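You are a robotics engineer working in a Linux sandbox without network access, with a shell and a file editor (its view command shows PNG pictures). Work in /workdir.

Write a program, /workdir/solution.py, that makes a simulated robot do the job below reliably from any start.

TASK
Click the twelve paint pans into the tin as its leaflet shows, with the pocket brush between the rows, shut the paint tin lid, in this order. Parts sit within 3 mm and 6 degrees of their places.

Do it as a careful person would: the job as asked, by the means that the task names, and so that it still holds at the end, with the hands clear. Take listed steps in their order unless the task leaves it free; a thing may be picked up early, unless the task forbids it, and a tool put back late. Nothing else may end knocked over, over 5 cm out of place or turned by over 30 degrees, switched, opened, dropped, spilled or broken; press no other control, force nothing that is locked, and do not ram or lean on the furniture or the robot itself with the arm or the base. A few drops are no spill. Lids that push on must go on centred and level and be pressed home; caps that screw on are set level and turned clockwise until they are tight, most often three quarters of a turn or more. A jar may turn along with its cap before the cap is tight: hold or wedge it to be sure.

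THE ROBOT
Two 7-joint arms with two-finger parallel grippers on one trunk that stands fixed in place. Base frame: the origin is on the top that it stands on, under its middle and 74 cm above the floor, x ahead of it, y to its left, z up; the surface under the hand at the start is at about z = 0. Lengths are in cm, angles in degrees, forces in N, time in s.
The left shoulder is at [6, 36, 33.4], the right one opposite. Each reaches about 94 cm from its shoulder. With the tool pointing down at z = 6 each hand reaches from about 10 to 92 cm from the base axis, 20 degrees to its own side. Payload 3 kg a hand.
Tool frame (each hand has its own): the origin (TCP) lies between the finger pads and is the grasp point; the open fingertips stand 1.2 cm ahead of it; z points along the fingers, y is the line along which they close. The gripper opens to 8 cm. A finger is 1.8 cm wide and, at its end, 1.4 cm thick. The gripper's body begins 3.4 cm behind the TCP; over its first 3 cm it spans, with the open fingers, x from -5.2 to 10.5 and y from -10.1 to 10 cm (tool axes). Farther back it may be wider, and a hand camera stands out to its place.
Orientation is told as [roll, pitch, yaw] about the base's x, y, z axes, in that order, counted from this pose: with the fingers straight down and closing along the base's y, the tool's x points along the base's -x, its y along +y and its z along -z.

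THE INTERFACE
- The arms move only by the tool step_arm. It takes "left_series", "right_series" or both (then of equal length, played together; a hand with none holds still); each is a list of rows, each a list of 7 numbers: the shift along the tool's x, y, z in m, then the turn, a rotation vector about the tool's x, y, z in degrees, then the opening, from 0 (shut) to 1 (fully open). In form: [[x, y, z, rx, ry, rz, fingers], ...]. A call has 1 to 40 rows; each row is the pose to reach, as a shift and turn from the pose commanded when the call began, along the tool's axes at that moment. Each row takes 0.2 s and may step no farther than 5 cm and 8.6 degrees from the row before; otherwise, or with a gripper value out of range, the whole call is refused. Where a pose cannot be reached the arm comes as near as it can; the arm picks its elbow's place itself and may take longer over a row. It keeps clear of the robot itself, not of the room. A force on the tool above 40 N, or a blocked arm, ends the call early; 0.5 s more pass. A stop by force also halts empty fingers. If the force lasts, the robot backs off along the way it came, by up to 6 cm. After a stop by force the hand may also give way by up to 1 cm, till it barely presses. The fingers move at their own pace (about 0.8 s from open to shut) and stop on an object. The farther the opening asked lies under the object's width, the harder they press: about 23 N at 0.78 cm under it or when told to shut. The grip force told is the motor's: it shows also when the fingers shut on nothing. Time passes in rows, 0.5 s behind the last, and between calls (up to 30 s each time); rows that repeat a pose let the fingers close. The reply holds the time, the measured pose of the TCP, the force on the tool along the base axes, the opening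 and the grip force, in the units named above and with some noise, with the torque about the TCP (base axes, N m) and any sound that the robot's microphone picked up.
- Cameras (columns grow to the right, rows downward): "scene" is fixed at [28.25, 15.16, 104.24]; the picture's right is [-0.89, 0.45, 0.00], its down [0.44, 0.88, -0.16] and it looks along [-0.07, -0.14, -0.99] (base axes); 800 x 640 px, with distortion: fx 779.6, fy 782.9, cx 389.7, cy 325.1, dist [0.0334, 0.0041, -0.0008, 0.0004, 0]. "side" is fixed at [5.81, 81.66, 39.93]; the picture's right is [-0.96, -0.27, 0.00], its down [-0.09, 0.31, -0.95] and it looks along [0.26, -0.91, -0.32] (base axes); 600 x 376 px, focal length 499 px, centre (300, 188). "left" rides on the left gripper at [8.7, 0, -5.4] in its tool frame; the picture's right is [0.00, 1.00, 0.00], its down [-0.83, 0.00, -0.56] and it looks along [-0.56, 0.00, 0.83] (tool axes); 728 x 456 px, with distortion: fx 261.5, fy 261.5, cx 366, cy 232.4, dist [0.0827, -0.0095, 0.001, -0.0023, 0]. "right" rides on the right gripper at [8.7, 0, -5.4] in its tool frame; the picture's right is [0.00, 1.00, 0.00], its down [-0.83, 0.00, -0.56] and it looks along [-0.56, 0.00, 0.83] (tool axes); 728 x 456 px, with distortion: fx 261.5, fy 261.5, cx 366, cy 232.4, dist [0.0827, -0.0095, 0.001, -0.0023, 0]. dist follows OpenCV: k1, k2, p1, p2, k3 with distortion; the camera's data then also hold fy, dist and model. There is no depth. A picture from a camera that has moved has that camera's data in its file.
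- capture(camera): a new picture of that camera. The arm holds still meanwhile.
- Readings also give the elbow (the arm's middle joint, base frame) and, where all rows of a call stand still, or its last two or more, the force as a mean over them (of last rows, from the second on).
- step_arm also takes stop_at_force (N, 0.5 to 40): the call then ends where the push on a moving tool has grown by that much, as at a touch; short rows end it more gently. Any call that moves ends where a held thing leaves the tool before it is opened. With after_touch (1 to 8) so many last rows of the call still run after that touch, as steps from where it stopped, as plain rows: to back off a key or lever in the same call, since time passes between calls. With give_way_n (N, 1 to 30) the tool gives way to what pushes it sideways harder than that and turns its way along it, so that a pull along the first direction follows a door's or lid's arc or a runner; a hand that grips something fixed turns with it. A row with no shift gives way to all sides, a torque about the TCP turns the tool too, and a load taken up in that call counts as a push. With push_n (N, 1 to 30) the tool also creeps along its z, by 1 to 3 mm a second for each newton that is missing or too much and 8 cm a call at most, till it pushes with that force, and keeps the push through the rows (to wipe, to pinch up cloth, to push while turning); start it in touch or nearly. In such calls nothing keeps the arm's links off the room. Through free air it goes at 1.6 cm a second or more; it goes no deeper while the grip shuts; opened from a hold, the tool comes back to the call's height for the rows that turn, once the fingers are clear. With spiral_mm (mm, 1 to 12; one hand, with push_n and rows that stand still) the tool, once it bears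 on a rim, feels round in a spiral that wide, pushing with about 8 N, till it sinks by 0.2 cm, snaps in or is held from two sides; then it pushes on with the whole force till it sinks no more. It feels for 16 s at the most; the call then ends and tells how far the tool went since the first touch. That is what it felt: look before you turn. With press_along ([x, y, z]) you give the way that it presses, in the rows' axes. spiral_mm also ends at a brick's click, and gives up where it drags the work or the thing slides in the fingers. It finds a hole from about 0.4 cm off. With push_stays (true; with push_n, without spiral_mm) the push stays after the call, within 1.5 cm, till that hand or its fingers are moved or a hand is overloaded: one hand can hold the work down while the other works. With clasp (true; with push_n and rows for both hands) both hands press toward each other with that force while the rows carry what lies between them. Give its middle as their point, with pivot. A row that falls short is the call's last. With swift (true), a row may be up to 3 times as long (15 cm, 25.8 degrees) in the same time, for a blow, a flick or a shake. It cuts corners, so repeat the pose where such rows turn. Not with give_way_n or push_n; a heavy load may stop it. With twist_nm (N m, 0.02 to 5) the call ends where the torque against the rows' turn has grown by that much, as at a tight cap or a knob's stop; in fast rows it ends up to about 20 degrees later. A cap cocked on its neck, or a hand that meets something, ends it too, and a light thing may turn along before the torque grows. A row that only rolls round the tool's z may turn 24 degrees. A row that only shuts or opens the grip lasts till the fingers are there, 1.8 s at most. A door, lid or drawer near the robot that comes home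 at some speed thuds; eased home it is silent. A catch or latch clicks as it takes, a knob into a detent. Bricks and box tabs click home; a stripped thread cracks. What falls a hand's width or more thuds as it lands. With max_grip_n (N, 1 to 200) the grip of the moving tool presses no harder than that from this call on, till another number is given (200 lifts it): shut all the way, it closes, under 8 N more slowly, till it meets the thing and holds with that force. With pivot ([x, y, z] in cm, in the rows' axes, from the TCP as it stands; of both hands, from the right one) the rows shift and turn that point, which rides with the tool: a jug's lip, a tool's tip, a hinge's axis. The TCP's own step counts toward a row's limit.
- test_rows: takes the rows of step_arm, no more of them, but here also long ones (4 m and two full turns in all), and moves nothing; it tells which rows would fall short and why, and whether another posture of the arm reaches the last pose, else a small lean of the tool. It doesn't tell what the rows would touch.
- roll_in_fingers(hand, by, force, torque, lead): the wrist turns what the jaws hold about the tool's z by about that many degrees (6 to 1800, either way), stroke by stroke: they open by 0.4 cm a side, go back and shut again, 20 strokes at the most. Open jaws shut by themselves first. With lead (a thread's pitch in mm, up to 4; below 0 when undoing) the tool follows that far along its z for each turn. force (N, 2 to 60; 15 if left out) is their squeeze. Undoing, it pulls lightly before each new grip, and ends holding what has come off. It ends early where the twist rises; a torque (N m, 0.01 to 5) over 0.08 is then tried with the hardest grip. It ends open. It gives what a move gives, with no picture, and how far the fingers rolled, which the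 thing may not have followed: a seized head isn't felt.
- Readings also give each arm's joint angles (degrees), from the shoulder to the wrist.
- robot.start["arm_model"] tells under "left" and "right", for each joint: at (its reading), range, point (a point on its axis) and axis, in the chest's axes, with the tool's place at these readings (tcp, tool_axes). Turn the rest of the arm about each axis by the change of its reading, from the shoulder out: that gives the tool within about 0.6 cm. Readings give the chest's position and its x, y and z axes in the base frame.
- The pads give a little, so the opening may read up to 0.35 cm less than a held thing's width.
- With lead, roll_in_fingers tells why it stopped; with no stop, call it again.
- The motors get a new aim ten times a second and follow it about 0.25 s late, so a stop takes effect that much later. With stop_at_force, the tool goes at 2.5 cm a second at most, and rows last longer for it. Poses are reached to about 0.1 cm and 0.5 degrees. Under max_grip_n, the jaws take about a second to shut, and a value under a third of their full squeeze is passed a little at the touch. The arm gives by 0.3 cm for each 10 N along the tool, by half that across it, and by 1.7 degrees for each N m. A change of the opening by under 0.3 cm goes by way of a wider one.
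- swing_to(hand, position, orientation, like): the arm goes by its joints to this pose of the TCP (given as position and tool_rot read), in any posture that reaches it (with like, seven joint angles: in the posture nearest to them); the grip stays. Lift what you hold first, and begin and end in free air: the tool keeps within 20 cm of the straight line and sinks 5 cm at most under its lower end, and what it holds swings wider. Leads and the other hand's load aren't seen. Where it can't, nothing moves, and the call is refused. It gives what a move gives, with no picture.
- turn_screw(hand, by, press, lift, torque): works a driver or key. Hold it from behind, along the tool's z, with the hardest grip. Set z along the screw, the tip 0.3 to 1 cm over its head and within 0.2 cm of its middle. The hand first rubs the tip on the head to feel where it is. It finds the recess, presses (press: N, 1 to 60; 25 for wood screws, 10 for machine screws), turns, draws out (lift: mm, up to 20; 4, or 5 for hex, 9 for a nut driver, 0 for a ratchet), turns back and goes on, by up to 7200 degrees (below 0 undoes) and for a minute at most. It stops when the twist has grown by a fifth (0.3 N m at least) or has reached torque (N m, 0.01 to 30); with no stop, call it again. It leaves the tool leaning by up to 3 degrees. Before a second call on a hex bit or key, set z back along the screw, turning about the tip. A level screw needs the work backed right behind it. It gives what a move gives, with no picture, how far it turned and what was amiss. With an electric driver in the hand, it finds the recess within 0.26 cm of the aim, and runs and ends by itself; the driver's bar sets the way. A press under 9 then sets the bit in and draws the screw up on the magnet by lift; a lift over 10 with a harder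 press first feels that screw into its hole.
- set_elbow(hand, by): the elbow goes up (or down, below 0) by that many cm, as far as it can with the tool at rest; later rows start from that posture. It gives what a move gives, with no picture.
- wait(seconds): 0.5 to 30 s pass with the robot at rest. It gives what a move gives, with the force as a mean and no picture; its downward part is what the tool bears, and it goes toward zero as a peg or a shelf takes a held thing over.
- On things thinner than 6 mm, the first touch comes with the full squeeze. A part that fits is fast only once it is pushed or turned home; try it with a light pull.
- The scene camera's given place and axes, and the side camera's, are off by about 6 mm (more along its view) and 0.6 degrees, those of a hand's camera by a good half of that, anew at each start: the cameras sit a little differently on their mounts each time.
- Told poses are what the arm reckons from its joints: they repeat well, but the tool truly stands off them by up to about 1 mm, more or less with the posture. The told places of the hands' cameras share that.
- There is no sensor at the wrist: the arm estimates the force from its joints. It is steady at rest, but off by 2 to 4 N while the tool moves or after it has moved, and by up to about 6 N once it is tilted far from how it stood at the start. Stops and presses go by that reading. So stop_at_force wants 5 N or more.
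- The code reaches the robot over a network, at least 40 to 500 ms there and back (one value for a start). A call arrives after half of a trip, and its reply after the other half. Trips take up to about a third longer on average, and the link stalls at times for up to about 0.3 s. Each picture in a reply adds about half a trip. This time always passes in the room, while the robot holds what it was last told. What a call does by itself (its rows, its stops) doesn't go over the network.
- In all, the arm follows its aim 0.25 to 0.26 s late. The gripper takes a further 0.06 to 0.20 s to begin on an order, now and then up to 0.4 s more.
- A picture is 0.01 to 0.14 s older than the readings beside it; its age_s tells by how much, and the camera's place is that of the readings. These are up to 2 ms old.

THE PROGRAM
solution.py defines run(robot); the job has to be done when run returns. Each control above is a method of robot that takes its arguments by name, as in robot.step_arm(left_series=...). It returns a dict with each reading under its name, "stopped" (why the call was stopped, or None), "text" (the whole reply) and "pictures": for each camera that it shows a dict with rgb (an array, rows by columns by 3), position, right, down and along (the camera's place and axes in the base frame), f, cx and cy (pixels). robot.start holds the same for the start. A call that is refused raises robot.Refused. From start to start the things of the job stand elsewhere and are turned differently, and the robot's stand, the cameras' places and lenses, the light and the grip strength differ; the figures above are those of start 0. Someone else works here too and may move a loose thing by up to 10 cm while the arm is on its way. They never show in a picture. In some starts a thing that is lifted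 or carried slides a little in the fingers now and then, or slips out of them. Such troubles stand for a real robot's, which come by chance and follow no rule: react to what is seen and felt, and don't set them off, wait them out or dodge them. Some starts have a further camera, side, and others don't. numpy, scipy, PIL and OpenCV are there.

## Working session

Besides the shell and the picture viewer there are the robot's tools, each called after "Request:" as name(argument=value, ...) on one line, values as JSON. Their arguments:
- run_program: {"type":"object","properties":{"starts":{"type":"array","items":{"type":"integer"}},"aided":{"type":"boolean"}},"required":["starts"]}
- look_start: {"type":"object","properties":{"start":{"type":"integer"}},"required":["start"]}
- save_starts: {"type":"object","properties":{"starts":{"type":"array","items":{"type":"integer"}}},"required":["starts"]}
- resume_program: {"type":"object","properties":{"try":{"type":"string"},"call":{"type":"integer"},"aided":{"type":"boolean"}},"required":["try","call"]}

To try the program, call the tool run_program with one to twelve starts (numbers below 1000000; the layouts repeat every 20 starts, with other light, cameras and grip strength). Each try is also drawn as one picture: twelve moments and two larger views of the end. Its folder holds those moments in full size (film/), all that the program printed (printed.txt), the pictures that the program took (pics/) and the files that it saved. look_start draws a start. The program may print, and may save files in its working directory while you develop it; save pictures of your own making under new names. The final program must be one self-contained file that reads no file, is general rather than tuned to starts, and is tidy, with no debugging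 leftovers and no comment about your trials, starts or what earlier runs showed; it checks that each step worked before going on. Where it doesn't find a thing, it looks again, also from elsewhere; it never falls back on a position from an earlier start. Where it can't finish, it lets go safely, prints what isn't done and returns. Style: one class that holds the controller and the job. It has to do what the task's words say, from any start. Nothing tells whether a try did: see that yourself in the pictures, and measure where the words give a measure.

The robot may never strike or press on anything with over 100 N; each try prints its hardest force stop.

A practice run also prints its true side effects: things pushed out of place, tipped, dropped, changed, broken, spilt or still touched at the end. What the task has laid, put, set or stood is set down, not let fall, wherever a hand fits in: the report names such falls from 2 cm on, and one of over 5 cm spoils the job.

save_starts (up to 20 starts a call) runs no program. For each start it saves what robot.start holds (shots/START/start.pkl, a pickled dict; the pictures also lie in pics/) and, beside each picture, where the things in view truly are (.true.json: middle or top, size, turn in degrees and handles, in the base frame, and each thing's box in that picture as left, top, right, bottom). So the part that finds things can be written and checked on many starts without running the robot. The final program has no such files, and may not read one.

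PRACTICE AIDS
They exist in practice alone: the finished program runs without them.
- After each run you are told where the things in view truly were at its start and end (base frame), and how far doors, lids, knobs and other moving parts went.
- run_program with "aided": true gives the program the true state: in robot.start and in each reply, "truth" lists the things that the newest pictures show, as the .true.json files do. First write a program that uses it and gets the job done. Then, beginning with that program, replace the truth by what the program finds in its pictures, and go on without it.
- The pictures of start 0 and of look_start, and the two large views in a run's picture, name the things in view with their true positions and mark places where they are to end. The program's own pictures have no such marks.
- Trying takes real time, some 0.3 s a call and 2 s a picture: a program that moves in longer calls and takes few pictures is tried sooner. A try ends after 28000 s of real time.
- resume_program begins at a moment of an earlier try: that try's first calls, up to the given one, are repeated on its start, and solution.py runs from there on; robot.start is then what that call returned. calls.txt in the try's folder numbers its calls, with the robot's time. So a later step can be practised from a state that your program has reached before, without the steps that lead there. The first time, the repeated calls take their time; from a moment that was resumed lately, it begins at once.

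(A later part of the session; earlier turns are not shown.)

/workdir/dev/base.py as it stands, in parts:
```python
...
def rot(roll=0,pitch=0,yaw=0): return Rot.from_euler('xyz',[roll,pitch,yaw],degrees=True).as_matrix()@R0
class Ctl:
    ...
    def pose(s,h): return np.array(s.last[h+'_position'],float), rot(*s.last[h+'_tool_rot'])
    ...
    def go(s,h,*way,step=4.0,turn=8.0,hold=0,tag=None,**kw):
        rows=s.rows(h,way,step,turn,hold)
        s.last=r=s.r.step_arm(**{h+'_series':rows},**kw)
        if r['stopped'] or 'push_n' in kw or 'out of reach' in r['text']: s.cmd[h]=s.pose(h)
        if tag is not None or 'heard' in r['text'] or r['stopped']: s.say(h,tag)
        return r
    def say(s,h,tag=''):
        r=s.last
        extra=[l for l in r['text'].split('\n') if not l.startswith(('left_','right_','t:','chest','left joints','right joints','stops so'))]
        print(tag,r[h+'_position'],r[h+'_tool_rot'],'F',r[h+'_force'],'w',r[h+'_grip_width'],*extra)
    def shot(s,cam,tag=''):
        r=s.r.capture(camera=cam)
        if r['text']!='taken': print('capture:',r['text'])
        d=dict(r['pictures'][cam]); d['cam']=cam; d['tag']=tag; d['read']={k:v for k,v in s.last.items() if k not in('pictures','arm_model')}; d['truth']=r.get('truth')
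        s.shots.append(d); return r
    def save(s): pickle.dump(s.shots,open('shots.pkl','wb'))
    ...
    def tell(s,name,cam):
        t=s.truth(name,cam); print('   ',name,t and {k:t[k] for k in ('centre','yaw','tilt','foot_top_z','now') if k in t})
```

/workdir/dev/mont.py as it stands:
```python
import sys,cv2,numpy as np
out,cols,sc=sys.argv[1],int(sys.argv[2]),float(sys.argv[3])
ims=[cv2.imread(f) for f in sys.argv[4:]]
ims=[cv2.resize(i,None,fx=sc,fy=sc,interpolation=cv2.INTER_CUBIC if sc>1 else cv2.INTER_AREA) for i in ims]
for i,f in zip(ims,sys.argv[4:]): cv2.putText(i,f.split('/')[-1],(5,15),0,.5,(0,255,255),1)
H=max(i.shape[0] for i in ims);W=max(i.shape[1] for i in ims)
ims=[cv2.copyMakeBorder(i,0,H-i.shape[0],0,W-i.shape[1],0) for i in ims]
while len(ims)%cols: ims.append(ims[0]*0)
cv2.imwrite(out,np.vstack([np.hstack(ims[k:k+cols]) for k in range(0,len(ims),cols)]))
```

Request:
run_program(starts=[0], aided=true)

```text
start 0: the program ran to its end; ended at 234 s after 144 calls; force stops 0; side effects: tin yellow is still touched; picture: runs/009_start0/film.png
truly, at the start (base frame, cm): pocket brush middle [35.5, -18.5, 1.3], turned -90.0 degrees; yellow paint pan middle [28.0, -12.0, 1.4], turned -94.0 degrees; orange paint pan middle [18.9, 19.7, 1.4], turned 147.0 degrees; red paint pan middle [20.6, -25.4, 1.4], turned 36.0 degrees; pink paint pan middle [30.0, 26.3, 1.4], turned -38.0 degrees; purple paint pan middle [20.2, 13.1, 1.4], turned -98.0 degrees; blue paint pan middle [28.0, -18.0, 1.4], turned -88.0 degrees; teal paint pan middle [28.0, 21.0, 1.4], turned -89.0 degrees; green paint pan middle [20.0, -12.0, 1.4], turned -97.0 degrees; beige paint pan middle [28.0, 15.0, 1.4], turned -95.0 degrees; brown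 paint pan middle [28.0, -24.0, 1.4], turned -82.0 degrees; grey paint pan middle [20.0, -16.4, 1.4], turned 169.0 degrees; black paint pan middle [20.0, 27.0, 1.4], turned -86.0 degrees; paint tin lid middle [35.3, 1.5, 6.3], turned to 125.0 degrees (shut 0.0, open 125.0); paint tin leaflet middle [56.7, 0.1, 13.3], turned -91.0 degrees; paint tin drawing board middle [30.0, 1.5, 0.7], turned -90.0 degrees
truly, at the end (base frame, cm): pocket brush middle [35.5, -18.5, 1.3], turned -90.0 degrees; yellow paint pan middle [28.3, 2.6, 3.6], turned -90.0 degrees; orange paint pan middle [18.9, 19.7, 1.4], turned 147.0 degrees; red paint pan middle [20.6, -25.4, 1.4], turned 36.0 degrees; pink paint pan middle [30.0, 26.3, 1.4], turned -38.0 degrees; purple paint pan middle [20.2, 13.1, 1.4], turned -98.0 degrees; blue paint pan middle [28.0, -18.0, 1.4], turned -88.0 degrees; teal paint pan middle [28.0, 21.0, 1.4], turned -89.0 degrees; green paint pan middle [20.0, -12.0, 1.4], turned -97.0 degrees; beige paint pan middle [28.0, 15.0, 1.4], turned -95.0 degrees; brown paint pan middle [28.0, -24.0, 1.4], turned -82.0 degrees; grey paint pan middle [20.0, -16.4, 1.4], turned 169.0 degrees; black paint pan middle [20.0, 27.0, 1.4], turned -86.0 degrees; paint tin lid middle [35.3, 1.4, 6.3], turned to 125.0 degrees (shut 0.0, open 125.0); paint tin middle [25.5, 1.4, 1.4], turned -90.0 degrees; paint tin drawing board middle [30.0, 1.5, 0.7], turned -90.0 degrees
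truly, parts that move: paint tin lid turns from 0 (shut) to 125 (open) degrees: 125 at the start, 125 to 125 on the way, 125 at the end
touch [28.36, 3.86, 3.48] [0.0, -0.1, 0.1] F [0.5, -1.7, 16.5] w 1.79
touch [29.37, 2.72, 3.37] [0.1, -0.4, 0.1] F [-0.4, -1.6, 14.9] w 1.79
touch [28.36, 2.66, 3.1] [0.1, -0.1, 0.1] F [1.6, -2.1, 7.8] w 1.79
(0, 0, 0) tcp [28.28  2.58  3.59] pan [28.3, 2.6, 1.8] -89.0 0 [1.2, 2.3] pivot [31.3, 1.5, 1.9]
(0.1, 0, 0) tcp [28.38  2.6   3.59] pan [28.3, 2.6, 1.8] -90.0 0 [1.2, 2.3] pivot [31.3, 1.5, 1.9]
(-0.1, 0, 0) tcp [28.19  2.63  3.63] pan [28.3, 2.6, 1.8] -89.0 0 [1.2, 2.3] pivot [31.3, 1.5, 1.9]
(0.2, 0, 0) tcp [28.51  2.62  3.53] pan [28.5, 2.6, 1.9] -90.0 7 [1.2, 2.6] pivot [31.3, 1.5, 1.9]
     pressed tcp [28.57  2.65  3.72] pan [28.5, 2.6, 1.9] -90.0 7 [1.2, 2.6]
(-0.2, 0, 0) tcp [28.08  2.59  3.61] pan [28.3, 2.6, 1.8] -91.0 0 [1.2, 2.3] pivot [31.3, 1.5, 1.9]
(0.3, 0, 0) tcp [28.55  2.58  3.6 ] pan [28.5, 2.6, 1.9] -90.0 7 [1.2, 2.6] pivot [31.3, 1.5, 1.9]
     pressed tcp [28.66  2.67  3.76] pan [28.6, 2.6, 1.9] -90.0 7 [1.2, 2.6]
(-0.3, 0, 0) tcp [27.99  2.62  3.63] pan [28.0, 2.6, 1.9] -90.0 7 [1.2, 2.6] pivot [31.3, 1.5, 1.9]
     pressed tcp [28.05  2.68  3.73] pan [28.0, 2.6, 1.9] -90.0 7 [1.2, 2.6]
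(0, 0.1, 0) tcp [28.32  2.69  3.6 ] pan [28.3, 2.6, 1.8] -90.0 0 [1.2, 2.3] pivot [31.3, 1.5, 1.9]
(0, -0.1, 0) tcp [28.26  2.51  3.62] pan [28.3, 2.6, 1.8] -90.0 0 [1.2, 2.3] pivot [31.3, 1.5, 1.9]
(0, 0.2, 0) tcp [28.33  2.81  3.62] pan [28.3, 2.6, 1.9] -92.0 13 [1.2, 2.7] pivot [31.3, 1.5, 1.9]
     pressed tcp [28.37  2.92  3.51] pan [28.3, 2.6, 1.8] -90.0 0 [1.2, 2.3]
(0, -0.2, 0) tcp [28.3   2.45  3.62] pan [28.3, 2.6, 1.8] -90.0 0 [1.2, 2.3] pivot [31.3, 1.5, 1.9]
(0, 0.3, 0) tcp [28.33  2.91  3.57] pan [28.3, 2.8, 2.0] -90.0 14 [1.2, 2.7] pivot [31.3, 1.5, 1.9]
     pressed tcp [28.35  3.18  3.86] pan [28.3, 2.7, 1.9] -90.0 13 [1.2, 2.7]
(0, -0.3, 0) tcp [28.26  2.27  3.65] pan [28.4, 2.5, 1.8] -90.0 0 [1.2, 2.3] pivot [31.3, 1.4, 1.9]
(0, 0, 4) tcp [28.3   2.59  3.58] pan [28.3, 2.6, 1.8] -91.0 0 [1.2, 2.3] pivot [31.3, 1.4, 1.9]
(0, 0, 8) tcp [28.32  2.6   3.56] pan [28.3, 2.6, 2.0] -85.0 9 [1.2, 2.8] pivot [31.3, 1.4, 1.9]
     pressed tcp [28.42  2.77  3.86] pan [28.3, 2.6, 1.9] -87.0 13 [1.2, 2.7]
(0.15, 0.15, 0) tcp [28.44  2.8   3.6 ] pan [28.3, 2.6, 1.9] -93.0 13 [1.2, 2.7] pivot [31.3, 1.4, 1.9]
     pressed tcp [28.52  2.83  3.5 ] pan [28.3, 2.5, 1.8] -90.0 0 [1.2, 2.3]
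(-0.15, -0.15, 0) tcp [28.13  2.46  3.57] pan [28.3, 2.6, 1.8] -90.0 0 [1.2, 2.3] pivot [31.3, 1.4, 1.9]
```

```bash
cd /workdir; cat > dev/e9.py <<'E'
def run(robot):
    c=Ctl(robot)
    def test(h,*way):
        p0,Q0=c.cmd[h]
        rows=[[*map(float,Q0.T@(np.array(p)-p0)/100),*map(float,Rot.from_matrix(Q0.T@Q).as_rotvec(degrees=True)),0.4] for p,Q in way]
        return robot.test_rows(**{h+'_series':rows})['text']
    def J(h): print('   ',c.last[h+'_position'],c.last[h+'_tool_rot'],c.last[h+'_joint angles'],c.last[h+'_elbow'])
    h='right'
    c.go(h,([30,-14,20],rot()));J(h)
    c.go(h,([28,-24,8],rot(0,0,8)));J(h)
    c.go(h,([22.85,0.54,8],rot()),([22.85,0.54,3.8],rot(),None,1.5),tag='');J(h)
    c.go(h,([22.85,0.54,3.8],rot(),None,1.5),tag='');J(h)
    c.go(h,([24,0,13],rot()));J(h)
    c.go('left',([59,19.6,28],None),([50,42,28],None));J('left')
    def code(t):
        if 'every row' in t: return '.'
        for k,ch in [('joint 4','4'),('joint 7','7'),('joint 6','6'),('joint 5','5'),('joint 2','2'),('joint 1','1'),("robot's body",'B'),('other arm','A')]:
            if k in t.split(';')[0]: return ch
        print(t); return '?'
    for yaw in (0,90,180,-90):
        print('yaw',yaw)
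        for x in (36,28,22,18):
            print(x,''.join(code(test(h,([24,0,13],rot(0,0,yaw/2)),([24,0,13],rot(0,0,yaw)),([x,y,13],rot(0,0,yaw)),([x,y,2.7],rot(0,0,yaw)))) for y in range(40,-45,-5)))
E
cat dev/base.py dev/e9.py > solution.py
```

```text
(no output)
```

Request:
run_program(starts=[0])

```text
start 0: the program ran to its end; ended at 113 s after 278 calls; force stops 0; side effects: none; picture: runs/010_start0/film.png
truly, at the start (base frame, cm): pocket brush middle [35.5, -18.5, 1.3], turned -90.0 degrees; yellow paint pan middle [28.0, -12.0, 1.4], turned -94.0 degrees; orange paint pan middle [18.9, 19.7, 1.4], turned 147.0 degrees; red paint pan middle [20.6, -25.4, 1.4], turned 36.0 degrees; pink paint pan middle [30.0, 26.3, 1.4], turned -38.0 degrees; purple paint pan middle [20.2, 13.1, 1.4], turned -98.0 degrees; blue paint pan middle [28.0, -18.0, 1.4], turned -88.0 degrees; teal paint pan middle [28.0, 21.0, 1.4], turned -89.0 degrees; green paint pan middle [20.0, -12.0, 1.4], turned -97.0 degrees; beige paint pan middle [28.0, 15.0, 1.4], turned -95.0 degrees; brown paint pan middle [28.0, -24.0, 1.4], turned -82.0 degrees; grey paint pan middle [20.0, -16.4, 1.4], turned 169.0 degrees; black paint pan middle [20.0, 27.0, 1.4], turned -86.0 degrees; paint tin lid middle [35.3, 1.5, 6.3], turned to 125.0 degrees (shut 0.0, open 125.0); paint tin leaflet middle [56.7, 0.1, 13.3], turned -91.0 degrees; paint tin drawing board middle [30.0, 1.5, 0.7], turned -90.0 degrees
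truly, at the end (base frame, cm): pocket brush middle [35.5, -18.5, 1.3], turned -90.0 degrees; yellow paint pan middle [28.0, -12.0, 1.4], turned -94.0 degrees; orange paint pan middle [18.9, 19.7, 1.4], turned 147.0 degrees; red paint pan middle [20.6, -25.4, 1.4], turned 36.0 degrees; pink paint pan middle [30.0, 26.3, 1.4], turned -38.0 degrees; purple paint pan middle [20.2, 13.1, 1.4], turned -98.0 degrees; blue paint pan middle [28.0, -18.0, 1.4], turned -88.0 degrees; teal paint pan middle [28.0, 21.0, 1.4], turned -89.0 degrees; green paint pan middle [20.0, -12.0, 1.4], turned -97.0 degrees; beige paint pan middle [28.0, 15.0, 1.4], turned -95.0 degrees; brown paint pan middle [28.0, -24.0, 1.4], turned -82.0 degrees; grey paint pan middle [20.0, -16.4, 1.4], turned 169.0 degrees; black paint pan middle [20.0, 27.0, 1.4], turned -86.0 degrees; paint tin lid middle [35.3, 1.5, 6.3], turned to 125.0 degrees (shut 0.0, open 125.0); paint tin middle [25.5, 1.5, 1.4], turned -90.0 degrees; paint tin drawing board middle [30.0, 1.5, 0.7], turned -90.0 degrees
truly, parts that move: paint tin lid turns from 0 (shut) to 125 (open) degrees: 125 at the start, 125 to 125 on the way, 125 at the end
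    [30.02, -14.01, 19.98] [-0.1, -0.2, -0.1] [25.0, -28.1, 20.7, 167.4, 14.7, 39.9, 32.2] [-2.51, -36.81, 64.89]
    [28.01, -24.02, 7.97] [0.3, 0.0, 8.1] [-33.1, -43.3, 92.4, 173.8, 86.1, 43.5, -32.3] [-7.89, -17.11, 56.2]
 [22.8, 0.54, 6.55] [0.0, 0.1, 0.1] F [-1.1, -1.1, -2.3] w 8.0 right hand out of reach, approached as far as the arm can: row 9 (row 9: the arm would meet the robot's body; short by 1.4 cm and 0.0 degrees)
    [22.8, 0.54, 6.55] [0.0, 0.1, 0.1] [-31.2, -46.5, 109.3, 147.8, 76.6, 44.8, 14.3] [-11.19, -16.5, 53.2]
 [22.92, 0.48, 3.79] [0.0, 0.2, 0.1] F [0.0, 1.9, -0.7] w 8.0
    [22.92, 0.48, 3.79] [0.0, 0.2, 0.1] [-40.7, -41.9, 119.5, 146.4, 76.9, 36.8, 12.8] [-7.61, -14.8, 54.22]
    [23.98, -0.03, 13.05] [0.1, 0.1, 0.1] [-21.5, -35.4, 93.4, 151.3, 58.3, 43.1, 22.8] [-8.41, -21.5, 58.9]
    [49.99, 42.03, 27.92] [-0.2, -0.1, 0.0] [-1.1, -14.1, -6.7, 142.4, -1.8, 51.5, -6.4] [6.17, 37.01, 66.0]
yaw 0
36 A................
28 .............4444
22 AAB.........44444
18 AAAB.......444444
yaw 90
36 A...............4
28 .............4444
22 AAB.........44444
18 ABBB.......444444
yaw 180
36 A................
28 .............4444
22 AA..........44444
18 AAAB.......444444
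yaw -90
36 BBBBB............
28 BBBBBB.......4444
22 BBBBBBB.....44444
18 BBBBBBBB...444444
```

```bash
cd /workdir; cat > dev/e9.py <<'E'
def run(robot):
    c=Ctl(robot)
    def test(h,*way):
        p0,Q0=c.cmd[h]
        rows=[[*map(float,Q0.T@(np.array(p)-p0)/100),*map(float,Rot.from_matrix(Q0.T@Q).as_rotvec(degrees=True)),0.4] for p,Q in way]
        return robot.test_rows(**{h+'_series':rows})['text']
    def J(h): print('   ',c.last[h+'_position'],c.last[h+'_tool_rot'],c.last[h+'_joint angles'],c.last[h+'_elbow'])
    def code(t):
        if 'every row' in t: return '.'
        for k,ch in [('joint 4','4'),('joint 7','7'),('joint 6','6'),('joint 5','5'),('joint 2','2'),('joint 1','1'),("robot's body",'B'),('other arm','A')]:
            if k in t.split(';')[0]: return ch
        if not seen: print(t); seen.append(1)
        return '?'
    seen=[]
    c.go('left',([59,19.6,28],None),([52,48,28],None));J('left')
    h='right'
    c.go(h,([30,-14,20],rot()));J(h)
    c.go(h,([28,-24,8],rot(0,0,8)));J(h)
    c.go(h,([27,-5,13],rot()));J(h)
    c.last=robot.set_elbow(hand=h,by=20); c.say(h); J(h)
    for h,s in (('right',1),('left',-1)):
        if h=='left':
            c.go('right',([36,-10,26],rot()),([52,-48,28],None));J('right')
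            c.go(h,([36,15,26],rot()),([27,5,13],rot()));J(h)
        for yaw in (0,90,180,-90):
            print(h,'yaw',yaw*s)
            for x in (36,28,23,18):
                print(x,''.join(code(test(h,([27,-5*s,13],rot(0,0,s*yaw/2)),([27,-5*s,13],rot(0,0,s*yaw)),([x,s*y,13],rot(0,0,s*yaw)),([x,s*y,2.7],rot(0,0,s*yaw)))) for y in range(45,-25,-5)))
E
cat dev/base.py dev/e9.py > solution.py
```

```text
(no output)
```

Request:
run_program(starts=[0])

```text
start 0: the program ran to its end; ended at 185 s after 455 calls; force stops 0; side effects: none; picture: runs/011_start0/film.png
truly, at the start (base frame, cm): pocket brush middle [35.5, -18.5, 1.3], turned -90.0 degrees; yellow paint pan middle [28.0, -12.0, 1.4], turned -94.0 degrees; orange paint pan middle [18.9, 19.7, 1.4], turned 147.0 degrees; red paint pan middle [20.6, -25.4, 1.4], turned 36.0 degrees; pink paint pan middle [30.0, 26.3, 1.4], turned -38.0 degrees; purple paint pan middle [20.2, 13.1, 1.4], turned -98.0 degrees; blue paint pan middle [28.0, -18.0, 1.4], turned -88.0 degrees; teal paint pan middle [28.0, 21.0, 1.4], turned -89.0 degrees; green paint pan middle [20.0, -12.0, 1.4], turned -97.0 degrees; beige paint pan middle [28.0, 15.0, 1.4], turned -95.0 degrees; brown paint pan middle [28.0, -24.0, 1.4], turned -82.0 degrees; grey paint pan middle [20.0, -16.4, 1.4], turned 169.0 degrees; black paint pan middle [20.0, 27.0, 1.4], turned -86.0 degrees; paint tin lid middle [35.3, 1.5, 6.3], turned to 125.0 degrees (shut 0.0, open 125.0); paint tin leaflet middle [56.7, 0.1, 13.3], turned -91.0 degrees; paint tin drawing board middle [30.0, 1.5, 0.7], turned -90.0 degrees
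truly, at the end (base frame, cm): pocket brush middle [35.5, -18.5, 1.3], turned -90.0 degrees; yellow paint pan middle [28.0, -12.0, 1.4], turned -94.0 degrees; orange paint pan middle [18.9, 19.7, 1.4], turned 147.0 degrees; red paint pan middle [20.6, -25.4, 1.4], turned 36.0 degrees; pink paint pan middle [30.0, 26.3, 1.4], turned -38.0 degrees; purple paint pan middle [20.2, 13.1, 1.4], turned -98.0 degrees; blue paint pan middle [28.0, -18.0, 1.4], turned -88.0 degrees; teal paint pan middle [28.0, 21.0, 1.4], turned -89.0 degrees; green paint pan middle [20.0, -12.0, 1.4], turned -97.0 degrees; beige paint pan middle [28.0, 15.0, 1.4], turned -95.0 degrees; brown paint pan middle [28.0, -24.0, 1.4], turned -82.0 degrees; grey paint pan middle [20.0, -16.4, 1.4], turned 169.0 degrees; black paint pan middle [20.0, 27.0, 1.4], turned -86.0 degrees; paint tin lid middle [35.3, 1.5, 6.3], turned to 125.0 degrees (shut 0.0, open 125.0); paint tin middle [25.5, 1.5, 1.4], turned -90.0 degrees; paint tin drawing board middle [30.0, 1.5, 0.7], turned -90.0 degrees
truly, parts that move: paint tin lid turns from 0 (shut) to 125 (open) degrees: 125 at the start, 125 to 125 on the way, 125 at the end
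    [51.99, 48.01, 27.98] [-0.1, 0.0, 0.0] [-4.5, -8.8, -10.0, 136.7, -1.8, 51.9, -13.2] [9.09, 37.71, 65.88]
    [29.97, -14.05, 19.96] [-0.1, -0.2, -0.1] [25.1, -28.2, 20.7, 167.5, 14.8, 39.9, 32.1] [-2.59, -36.82, 64.92]
    [28.01, -24.03, 7.96] [0.2, -0.1, 8.0] [-32.9, -43.3, 92.3, 173.8, 86.1, 43.4, -32.1] [-7.91, -17.2, 56.21]
    [27.01, -4.97, 13.01] [-0.2, -0.2, -0.1] [-22.9, -49.9, 90.0, 154.6, 69.9, 54.3, 9.1] [-12.99, -19.0, 53.79]
 [27.04, -5.03, 12.98] [0.0, -0.2, 0.0] F [1.0, 1.4, -1.0] w 8.0 right hand out of reach, approached as far as the arm can: row 1
    [27.04, -5.03, 12.98] [0.0, -0.2, 0.0] [3.5, -7.8, 55.8, 160.7, 15.4, 24.3, 45.1] [5.9, -29.19, 65.3]
right yaw 0
right hand would fall short: row 3, 4 (row 3: the arm is stretched; short by 5.7 cm and 0.0 degrees; no clear posture reaches the last pose from here)
36 ??............
28 ?.............
23 AAAB.........4
18 AAAAB.......44
right yaw 90
36 ??............
28 ?.............
23 AAAB.........4
18 AAAAB.......44
right yaw 180
36 ??............
28 ?.............
23 AAA..........4
18 AAAAB.......44
right yaw -90
36 BBBBBB........
28 BBBBBBB.......
23 BBBBBBBB.....4
18 BBBBBBBBB...44
    [51.95, -48.12, 28.01] [0.2, -0.1, 0.0] [-18.4, -8.7, 3.5, 136.7, 1.0, 51.9, -15.5] [9.4, -36.57, 65.88]
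    [26.98, 4.97, 12.94] [0.1, 0.0, 0.0] [20.6, -5.6, 37.3, 160.8, 8.2, 23.8, 50.3] [7.51, 30.09, 65.52]
left yaw 0
36 ??............
28 AAA...........
23 AAAA.........4
18 AAAAA.......44
left yaw -90
36 ??............
28 AAA...........
23 AAAA.........4
18 AAAAA.......44
left yaw -180
36 ??............
28 AAA...........
23 AAAA.........4
18 AAAAA.......44
left yaw 90
36 BBBBBB........
28 BBBBBBB.......
23 BBBBBBBB.....4
18 BBBBBBBBB...44
```

```bash
cd /workdir; cat > dev/e9.py <<'E'
def run(robot):
    c=Ctl(robot)
    def test(h,*way):
        p0,Q0=c.cmd[h]
        rows=[[*map(float,Q0.T@(np.array(p)-p0)/100),*map(float,Rot.from_matrix(Q0.T@Q).as_rotvec(degrees=True)),0.4] for p,Q in way]
        return robot.test_rows(**{h+'_series':rows})['text']
    def J(h): print('   ',c.last[h+'_position'],c.last[h+'_tool_rot'],c.last[h+'_joint angles'],c.last[h+'_elbow'])
    def code(t):
        if 'every row' in t: return '.'
        for k,ch in [('joint 4','4'),('joint 7','7'),('joint 6','6'),('joint 5','5'),('joint 2','2'),('joint 1','1'),("robot's body",'B'),('other arm','A'),('stretched','S'),('itself','I')]:
            if k in t.split(';')[0]: return ch
        print(t)
        return '?'
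    c.go('left',([59,19.6,28],None),([48,40,26],None),([32,62,24],rot(0,0,45)));J('left')
    h='right'
    c.go(h,([34,-10,24],rot()),([28,-3,13],rot()));J(h)
    c.shot('scene')
    for h,s in (('right',1),('left',-1)):
        if h=='left':
            c.go('right',([36,-10,24],rot()),([45,-40,24],None),([32,-62,24],rot(0,0,-45)));J('right');c.shot('right')
            c.go(h,([45,40,24],rot()),([36,10,24],rot()),([28,3,13],rot()));J(h)
        for x,y in [(20,24),(18,24),(20,27),(18,29),(20,29),(22,29),(25,29),(25,34),(27,39.5),(33,39)]:
            print(h,x,s*y,[''.join(code(test(h,([28,-3*s,13],rot(0,0,s*yaw/2)),([28,-3*s,13],rot(0,0,s*yaw)),([30,10*s,z],rot(0,0,s*yaw)),([x,s*y,z],rot(0,0,s*yaw)),([x,s*y,2.7],rot(0,0,s*yaw)))) for yaw in (0,90,180)) for z in (12,7)])
        for x,y in [(20,-27),(18,-29),(25,-34)]:
            az=np.degrees(np.arctan2(s*(y+36),x-6))
            print('own',h,x,s*y,[''.join(code(test(h,([36,-20*s,12],rot(0,t,az+d)),([x+3,s*y,8],rot(0,t,az+d)),([x,s*y,2.3],rot(0,t,az+d)))) for d in (-45,-20,0,20,45)) for t in (30,40,50)])
    c.shot('scene')
E
cat dev/base.py dev/e9.py > solution.py
```

```text
(no output)
```

Request:
run_program(starts=[0])

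```text
start 0: the program ran to its end; ended at 96 s after 217 calls; force stops 0; side effects: none; picture: runs/012_start0/film.png
truly, at the start (base frame, cm): pocket brush middle [35.5, -18.5, 1.3], turned -90.0 degrees; yellow paint pan middle [28.0, -12.0, 1.4], turned -94.0 degrees; orange paint pan middle [18.9, 19.7, 1.4], turned 147.0 degrees; red paint pan middle [20.6, -25.4, 1.4], turned 36.0 degrees; pink paint pan middle [30.0, 26.3, 1.4], turned -38.0 degrees; purple paint pan middle [20.2, 13.1, 1.4], turned -98.0 degrees; blue paint pan middle [28.0, -18.0, 1.4], turned -88.0 degrees; teal paint pan middle [28.0, 21.0, 1.4], turned -89.0 degrees; green paint pan middle [20.0, -12.0, 1.4], turned -97.0 degrees; beige paint pan middle [28.0, 15.0, 1.4], turned -95.0 degrees; brown paint pan middle [28.0, -24.0, 1.4], turned -82.0 degrees; grey paint pan middle [20.0, -16.4, 1.4], turned 169.0 degrees; black paint pan middle [20.0, 27.0, 1.4], turned -86.0 degrees; paint tin lid middle [35.3, 1.5, 6.3], turned to 125.0 degrees (shut 0.0, open 125.0); paint tin leaflet middle [56.7, 0.1, 13.3], turned -91.0 degrees; paint tin drawing board middle [30.0, 1.5, 0.7], turned -90.0 degrees
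truly, at the end (base frame, cm): pocket brush middle [35.5, -18.5, 1.3], turned -90.0 degrees; yellow paint pan middle [28.0, -12.0, 1.4], turned -94.0 degrees; orange paint pan middle [18.9, 19.7, 1.4], turned 147.0 degrees; red paint pan middle [20.6, -25.4, 1.4], turned 36.0 degrees; pink paint pan middle [30.0, 26.3, 1.4], turned -38.0 degrees; purple paint pan middle [20.2, 13.1, 1.4], turned -98.0 degrees; blue paint pan middle [28.0, -18.0, 1.4], turned -88.0 degrees; teal paint pan middle [28.0, 21.0, 1.4], turned -89.0 degrees; green paint pan middle [20.0, -12.0, 1.4], turned -97.0 degrees; beige paint pan middle [28.0, 15.0, 1.4], turned -95.0 degrees; brown paint pan middle [28.0, -24.0, 1.4], turned -82.0 degrees; grey paint pan middle [20.0, -16.4, 1.4], turned 169.0 degrees; black paint pan middle [20.0, 27.0, 1.4], turned -86.0 degrees; paint tin lid middle [35.3, 1.5, 6.3], turned to 125.0 degrees (shut 0.0, open 125.0); paint tin middle [25.5, 1.5, 1.4], turned -90.0 degrees; paint tin drawing board middle [30.0, 1.5, 0.7], turned -90.0 degrees
truly, parts that move: paint tin lid turns from 0 (shut) to 125 (open) degrees: 125 at the start, 125 to 125 on the way, 125 at the end
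    [31.89, 62.0, 23.96] [-0.2, 0.0, 45.0] [-26.3, -25.3, -20.0, 158.2, -11.4, 46.4, 8.4] [-1.1, 35.59, 65.31]
    [27.99, -2.94, 12.96] [-0.2, 0.0, 0.0] [23.3, -1.6, 33.6, 156.8, 1.9, 24.7, 55.1] [9.71, -29.5, 65.2]
right 20 24 ['...', '...']
right 18 24 ['AAA', 'AAA']
right 20 27 ['AAA', 'BB.']
right 18 29 ['AAA', 'BBA']
right 20 29 ['AAA', 'BBA']
right 22 29 ['AAA', 'BB.']
right 25 29 ['B..', 'B..']
right 25 34 ['AAA', 'BAA']
right 27 39.5 ['AAA', 'AAA']
right 33 39 ['...', '...']
own right 20 -27 ['.....', '.....', '.....']
own right 18 -29 ['BBBB4', 'BBBBB', 'B...B']
own right 25 -34 ['.....', '.....', '.....']
    [31.92, -62.02, 24.01] [0.0, 0.0, -45.2] [-26.7, -25.3, -19.4, 158.1, -11.3, 46.4, 8.6] [-1.01, -35.5, 65.3]
    [27.95, 2.95, 13.01] [-0.1, -0.2, 0.2] [22.0, -1.9, 34.9, 157.1, 2.3, 24.3, 55.0] [9.62, 29.48, 65.19]
left 20 -24 ['...', '...']
left 18 -24 ['AAA', 'AAA']
left 20 -27 ['AAA', 'BB.']
left 18 -29 ['AAA', 'BBA']
left 20 -29 ['AAA', 'BBA']
left 22 -29 ['AAA', 'BB.']
left 25 -29 ['B..', 'B..']
left 25 -34 ['AAA', 'BAA']
left 27 -39.5 ['AAA', 'AAA']
left 33 -39 ['...', '...']
own left 20 27 ['.....', '.....', '.....']
own left 18 29 ['2BBBB', 'BBBBB', 'B...B']
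own left 25 34 ['.....', '.....', '.....']
```

```bash
cd /workdir; cat > dev/e10.py <<'E'
def run(robot):
    c=Ctl(robot)
    h='right'
    def tilt(t,R): return Rot.from_euler('y',t,degrees=True).as_matrix()@R
    c.go(h,([38,-18,24],rot()),([35.5,-18.5,12],rot(0,0,90),0.35),hold=1);c.shot(h)
    c.go(h,([35.5,-18.5,2.3],None,None,1.5),hold=2,tag='at');c.shot(h)
    c.go(h,(None,None,0),hold=3,tag='grip')
    R=tilt(-8,rot(0,0,90))
    c.go(h,([35.5,-18.5,5.5],None),([25,-17,5.5],R),([25.36,1.5,5.5],R),([25.36,1.5,3.85],R,None,0.8),hold=2,tag='hover'); c.tell('pocket',h)
    c.go(h,(None,None,0.22),hold=3,tag='open');c.tell('pocket',h)
    c.go(h,([25,1.5,7],R),([24,1.5,7],rot()),([25.5,1.5,6],rot(),0),hold=3); c.tell('pocket',h)
    for z in [4.0,3.8,3.6,3.4,3.2,3.0,2.8]: c.go(h,([25.5,1.5,z],None),hold=3,tag='z %.2f'%z)
    c.go(h,([25.5,1.5,8],None,1),hold=1); c.tell('pocket',h)
    c.go(h,([25.5,1.5,15],None,0),([42,1.5,15],None),([42,1.5,11],None),hold=1)
    def at(a):
        a=np.radians(a); u=np.array([-np.cos(a),0,np.sin(a)]); n=np.array([np.sin(a),0,np.cos(a)])
        return np.array([31.3,1.5,1.9])+10.3*u+0.8*n+[0.9,0,1.2]
    for a in [125,115,105,95,85,75,60,45,30,15,8]:
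        c.go(h,(at(a),None,None,1),hold=1,tag='a %d'%a); c.tell('paint tin lid','side')
    for z in [4.6,4.3,4.1,3.9,3.7,3.5,3.2,2.9]: c.go(h,([22,1.5,z],None),hold=3,tag='z %.2f'%z)
    c.go(h,([24,1.5,12],None,1),hold=1); c.tell('paint tin lid',h)
    c.save()
E
cat dev/base.py dev/e10.py > solution.py
```

```text
(no output)
```

Request:
run_program(starts=[0], aided=true)

```text
start 0: the program ran to its end; ended at 78 s after 53 calls; force stops 0; side effects: none; picture: runs/013_start0/film.png
truly, at the start (base frame, cm): pocket brush middle [35.5, -18.5, 1.3], turned -90.0 degrees; yellow paint pan middle [28.0, -12.0, 1.4], turned -94.0 degrees; orange paint pan middle [18.9, 19.7, 1.4], turned 147.0 degrees; red paint pan middle [20.6, -25.4, 1.4], turned 36.0 degrees; pink paint pan middle [30.0, 26.3, 1.4], turned -38.0 degrees; purple paint pan middle [20.2, 13.1, 1.4], turned -98.0 degrees; blue paint pan middle [28.0, -18.0, 1.4], turned -88.0 degrees; teal paint pan middle [28.0, 21.0, 1.4], turned -89.0 degrees; green paint pan middle [20.0, -12.0, 1.4], turned -97.0 degrees; beige paint pan middle [28.0, 15.0, 1.4], turned -95.0 degrees; brown paint pan middle [28.0, -24.0, 1.4], turned -82.0 degrees; grey paint pan middle [20.0, -16.4, 1.4], turned 169.0 degrees; black paint pan middle [20.0, 27.0, 1.4], turned -86.0 degrees; paint tin lid middle [35.3, 1.5, 6.3], turned to 125.0 degrees (shut 0.0, open 125.0); paint tin leaflet middle [56.7, 0.1, 13.3], turned -91.0 degrees; paint tin drawing board middle [30.0, 1.5, 0.7], turned -90.0 degrees
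truly, at the end (base frame, cm): pocket brush middle [25.6, 1.6, 1.7], turned -90.0 degrees; yellow paint pan middle [28.0, -12.0, 1.4], turned -94.0 degrees; orange paint pan middle [18.9, 19.7, 1.4], turned 147.0 degrees; red paint pan middle [20.6, -25.4, 1.4], turned 36.0 degrees; pink paint pan middle [30.0, 26.3, 1.4], turned -38.0 degrees; purple paint pan middle [20.2, 13.1, 1.4], turned -98.0 degrees; blue paint pan middle [28.0, -18.0, 1.4], turned -88.0 degrees; teal paint pan middle [28.0, 21.0, 1.4], turned -89.0 degrees; green paint pan middle [20.0, -12.0, 1.4], turned -97.0 degrees; beige paint pan middle [28.0, 15.0, 1.4], turned -95.0 degrees; brown paint pan middle [28.0, -24.0, 1.4], turned -82.0 degrees; grey paint pan middle [20.0, -16.4, 1.4], turned 169.0 degrees; black paint pan middle [20.0, 27.0, 1.4], turned -86.0 degrees; paint tin lid middle [25.4, 1.6, 2.6], turned to -0.0 degrees (shut 0.0, open 125.0); paint tin middle [25.5, 1.6, 1.4], turned -90.0 degrees; paint tin drawing board middle [30.0, 1.5, 0.7], turned -90.0 degrees
truly, parts that move: paint tin lid turns from 0 (shut) to 125 (open) degrees: 125 at the start, -0 to 125 on the way, -0 at the end
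, 1.5, 3.6] [-0.1, 0.0, 0.3] F [0.1, 0.4, -0.6] w 0.0
z 3.40 [25.55, 1.5, 3.43] [-0.1, 0.0, 0.3] F [0.6, -1.8, 0.2] w 0.0
z 3.20 [25.56, 1.51, 3.42] [0.0, 0.0, 0.3] F [0.0, -2.0, 4.9] w 0.0
z 3.00 [25.56, 1.52, 3.42] [0.0, -0.1, 0.3] F [-1.1, -4.4, 11.7] w 0.0
z 2.80 [25.57, 1.53, 3.42] [0.0, -0.1, 0.3] F [-2.0, -6.0, 16.7] w 0.0
    pocket {'centre': [25.6, 1.6, 1.7], 'yaw': -90.0, 'tilt': 0, 'foot_top_z': [1.2, 2.2]}
a 125 [38.78, 1.49, 11.07] [-0.1, -0.1, -0.1] F [0.3, -0.1, -0.8] w 0.0
    paint tin lid {'centre': [34.7, 1.5, 6.7], 'now': 118.4}
a 115 [37.27, 1.48, 12.03] [-0.1, -0.1, -0.1] F [2.2, 0.9, -2.0] w 0.0
    paint tin lid {'centre': [34.0, 1.5, 7.2], 'now': 110.4}
a 105 [35.64, 1.45, 12.86] [-0.1, -0.1, -0.1] F [2.3, 0.9, -0.5] w 0.0
    paint tin lid {'centre': [33.2, 1.5, 7.5], 'now': 102.3}
a 95 [33.89, 1.44, 13.27] [-0.1, -0.1, -0.1] F [0.6, 0.2, -0.8] w 0.0
    paint tin lid {'centre': [32.4, 1.5, 7.7], 'now': 93.8}
a 85 [32.12, 1.47, 13.41] [-0.1, -0.1, -0.1] F [1.0, -0.9, -1.8] w 0.0
    paint tin lid {'centre': [31.4, 1.5, 7.8], 'now': 84.2}
a 75 [30.3, 1.49, 13.29] [-0.1, -0.1, -0.1] F [0.7, 0.6, -3.7] w 0.0
    paint tin lid {'centre': [30.4, 1.5, 7.8], 'now': 74.2}
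a 60 [27.73, 1.44, 12.44] [-0.1, -0.1, -0.1] F [1.9, -1.7, -2.5] w 0.0 heard: click
    paint tin lid {'centre': [25.4, 1.5, 2.6], 'now': -0.0}
a 45 [25.5, 1.49, 10.94] [-0.1, -0.1, -0.1] F [0.4, -0.9, 0.8] w 0.0
    paint tin lid {'centre': [25.4, 1.5, 2.6], 'now': -0.0}
a 30 [23.73, 1.51, 8.93] [-0.1, -0.1, -0.1] F [0.5, 0.4, -0.5] w 0.0
    paint tin lid {'centre': [25.4, 1.5, 2.6], 'now': -0.0}
a 15 [22.45, 1.48, 6.54] [-0.1, -0.1, -0.1] F [-0.7, -0.7, -1.1] w 0.0
    paint tin lid {'centre': [25.4, 1.5, 2.6], 'now': -0.0}
a 8 [22.17, 1.46, 5.37] [-0.1, -0.1, -0.1] F [1.2, -0.4, -2.0] w 0.0
    paint tin lid {'centre': [25.4, 1.5, 2.6], 'now': -0.0}
z 4.60 [22.0, 1.5, 4.58] [-0.1, -0.1, -0.1] F [1.9, 1.2, -3.5] w 0.0
z 4.30 [22.01, 1.48, 4.3] [-0.1, -0.1, -0.1] F [2.2, -0.9, -1.9] w 0.0
z 4.10 [22.01, 1.49, 4.1] [-0.1, -0.1, -0.1] F [1.3, -1.5, -1.3] w 0.0
z 3.90 [22.01, 1.48, 4.06] [-0.1, -0.1, -0.1] F [1.8, -2.8, 3.8] w 0.0
z 3.70 [22.02, 1.49, 4.05] [-0.1, -0.1, -0.1] F [1.4, -4.1, 9.6] w 0.0
z 3.50 [22.02, 1.5, 4.05] [-0.1, -0.1, -0.1] F [0.2, -5.3, 15.5] w 0.0
z 3.20 [22.02, 1.51, 4.03] [0.0, -0.2, -0.2] F [-1.2, -7.1, 24.8] w 0.0
z 2.90 [22.03, 1.53, 4.02] [0.0, -0.2, -0.1] F [-3.5, -9.2, 34.2] w 0.0
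    paint tin lid {'centre': [25.4, 1.6, 2.6], 'now': -0.0}
```

```bash
cd /workdir; R=$(ls -d runs/*|tail -1); head -22 $R/printed.txt | cut -c1-160; cd $R/pics; python3 /workdir/dev/mont.py /tmp/a.png 3 0.9 $(ls *right.png | grep -v ^000 | sed -n '1p;3p;4p;6p;7p') $(ls *side.png | sed -n '6p')
```

```text
at [35.5, -18.51, 2.26] [0.0, 0.2, 89.8] F [-0.6, 0.7, -2.9] w 2.78
grip [35.51, -18.51, 2.26] [0.0, 0.2, 89.8] F [0.2, 1.1, -2.7] w 0.9
hover [25.36, 1.55, 3.83] [-8.0, 0.0, 90.0] F [2.3, -0.1, -1.1] w 0.9
    pocket {'centre': [25.5, 1.5, 2.8], 'yaw': -90.0, 'tilt': 8, 'foot_top_z': [2.2, 3.4]}
open [25.37, 1.54, 3.83] [-8.0, 0.0, 90.0] F [1.7, -0.8, -1.4] w 1.79
    pocket {'centre': [25.6, 1.5, 1.7], 'yaw': -90.0, 'tilt': 0, 'foot_top_z': [1.2, 2.2]}
    pocket {'centre': [25.6, 1.5, 1.7], 'yaw': -90.0, 'tilt': 0, 'foot_top_z': [1.2, 2.2]}
z 4.00 [25.51, 1.44, 3.97] [-0.1, 0.0, 0.3] F [-0.1, 2.1, -0.6] w 0.0
z 3.80 [25.54, 1.49, 3.82] [-0.1, 0.0, 0.3] F [1.2, 0.3, -0.1] w 0.0
z 3.60 [25.55, 1.5, 3.6] [-0.1, 0.0, 0.3] F [0.1, 0.4, -0.6] w 0.0
z 3.40 [25.55, 1.5, 3.43] [-0.1, 0.0, 0.3] F [0.6, -1.8, 0.2] w 0.0
z 3.20 [25.56, 1.51, 3.42] [0.0, 0.0, 0.3] F [0.0, -2.0, 4.9] w 0.0
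z 3.00 [25.56, 1.52, 3.42] [0.0, -0.1, 0.3] F [-1.1, -4.4, 11.7] w 0.0
z 2.80 [25.57, 1.53, 3.42] [0.0, -0.1, 0.3] F [-2.0, -6.0, 16.7] w 0.0
    pocket {'centre': [25.6, 1.6, 1.7], 'yaw': -90.0, 'tilt': 0, 'foot_top_z': [1.2, 2.2]}
a 125 [38.78, 1.49, 11.07] [-0.1, -0.1, -0.1] F [0.3, -0.1, -0.8] w 0.0
    paint tin lid {'centre': [34.7, 1.5, 6.7], 'now': 118.4}
a 115 [37.27, 1.48, 12.03] [-0.1, -0.1, -0.1] F [2.2, 0.9, -2.0] w 0.0
    paint tin lid {'centre': [34.0, 1.5, 7.2], 'now': 110.4}
a 105 [35.64, 1.45, 12.86] [-0.1, -0.1, -0.1] F [2.3, 0.9, -0.5] w 0.0
    paint tin lid {'centre': [33.2, 1.5, 7.5], 'now': 102.3}
a 95 [33.89, 1.44, 13.27] [-0.1, -0.1, -0.1] F [0.6, 0.2, -0.8] w 0.0
```

View /tmp/a.png

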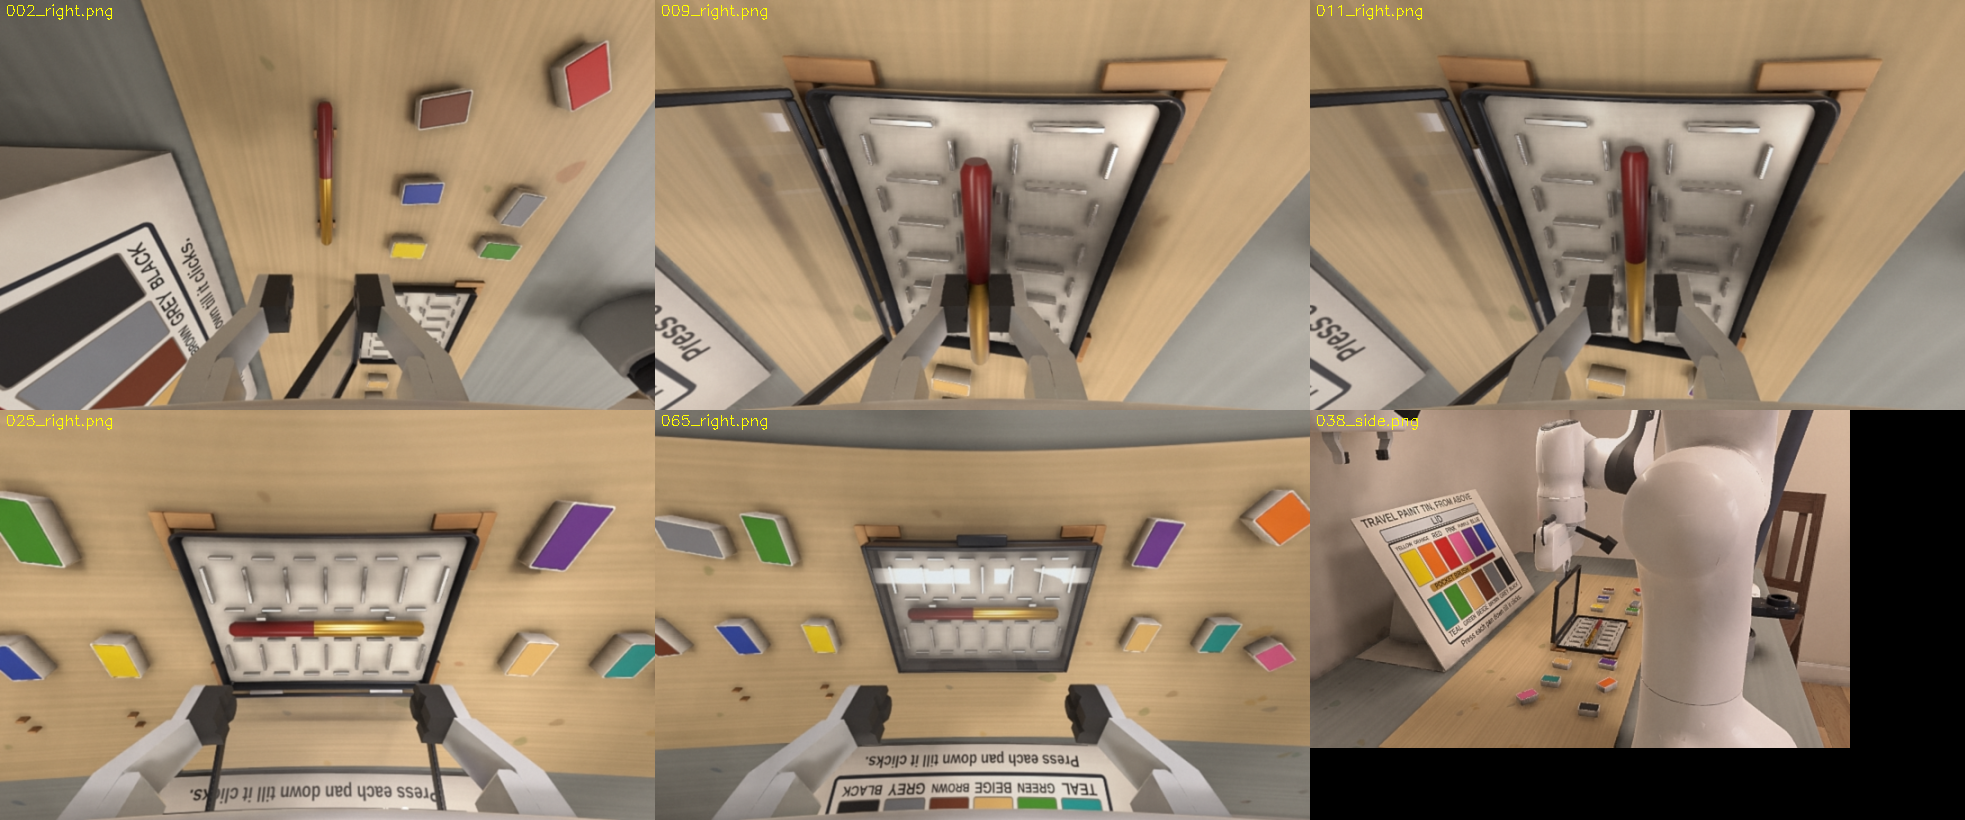

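```bash
cd /workdir; cat > dev/e11.py <<'E'
def run(robot):
    c=Ctl(robot)
    T={t['name']:t for t in robot.start['truth']}
    tx,ty=T['paint tin lid']['pivot'][0]-5.8,T['paint tin lid']['pivot'][1]
    for h,s in (('left',1),('right',-1)):
        p=c.pose(h)[0]
        c.go(h,([p[0],p[1],min(p[2],29)],None),([46,p[1],29],None),([44,s*54,26],rot(0,0,s*20)),tag='park')
    c.shot('scene','scene');c.shot('right','park')
    for h,s in (('left',1),('right',-1)):
        c.go(h,([44,s*20,27],rot()),([38,ty,27],rot(0,-35,0)),hold=1,tag='leaf'); c.shot(h,'leaf')
        c.go(h,([tx+6,ty,17],rot(0,20,0)),hold=1,tag='top'); c.shot(h,'top')
        c.go(h,([tx+5,ty-s*17,15],rot(0,20,0)),hold=1,tag='surv'); c.shot(h,'surv')
        c.go(h,([tx+2,ty,14],rot()),([tx+2,ty,8],rot()),hold=1,tag='c0'); c.shot(h,'c0')
        c.go(h,([tx-2,ty-s*2,9],rot()),([tx-2,ty-s*2,9],rot(0,0,-s*90)),hold=1,tag='c90'); c.shot(h,'c90')
        c.go(h,([tx-2,ty,9],rot(0,0,-s*180)),hold=1,tag='c180'); c.shot(h,'c180')
        c.go(h,([tx,ty,16],rot(0,0,-s*90)),([40,s*20,26],rot()),([44,s*54,26],rot(0,0,s*20)),tag='park')
    c.save()
E
cat dev/base.py dev/e11.py > solution.py
```

```text
(no output)
```

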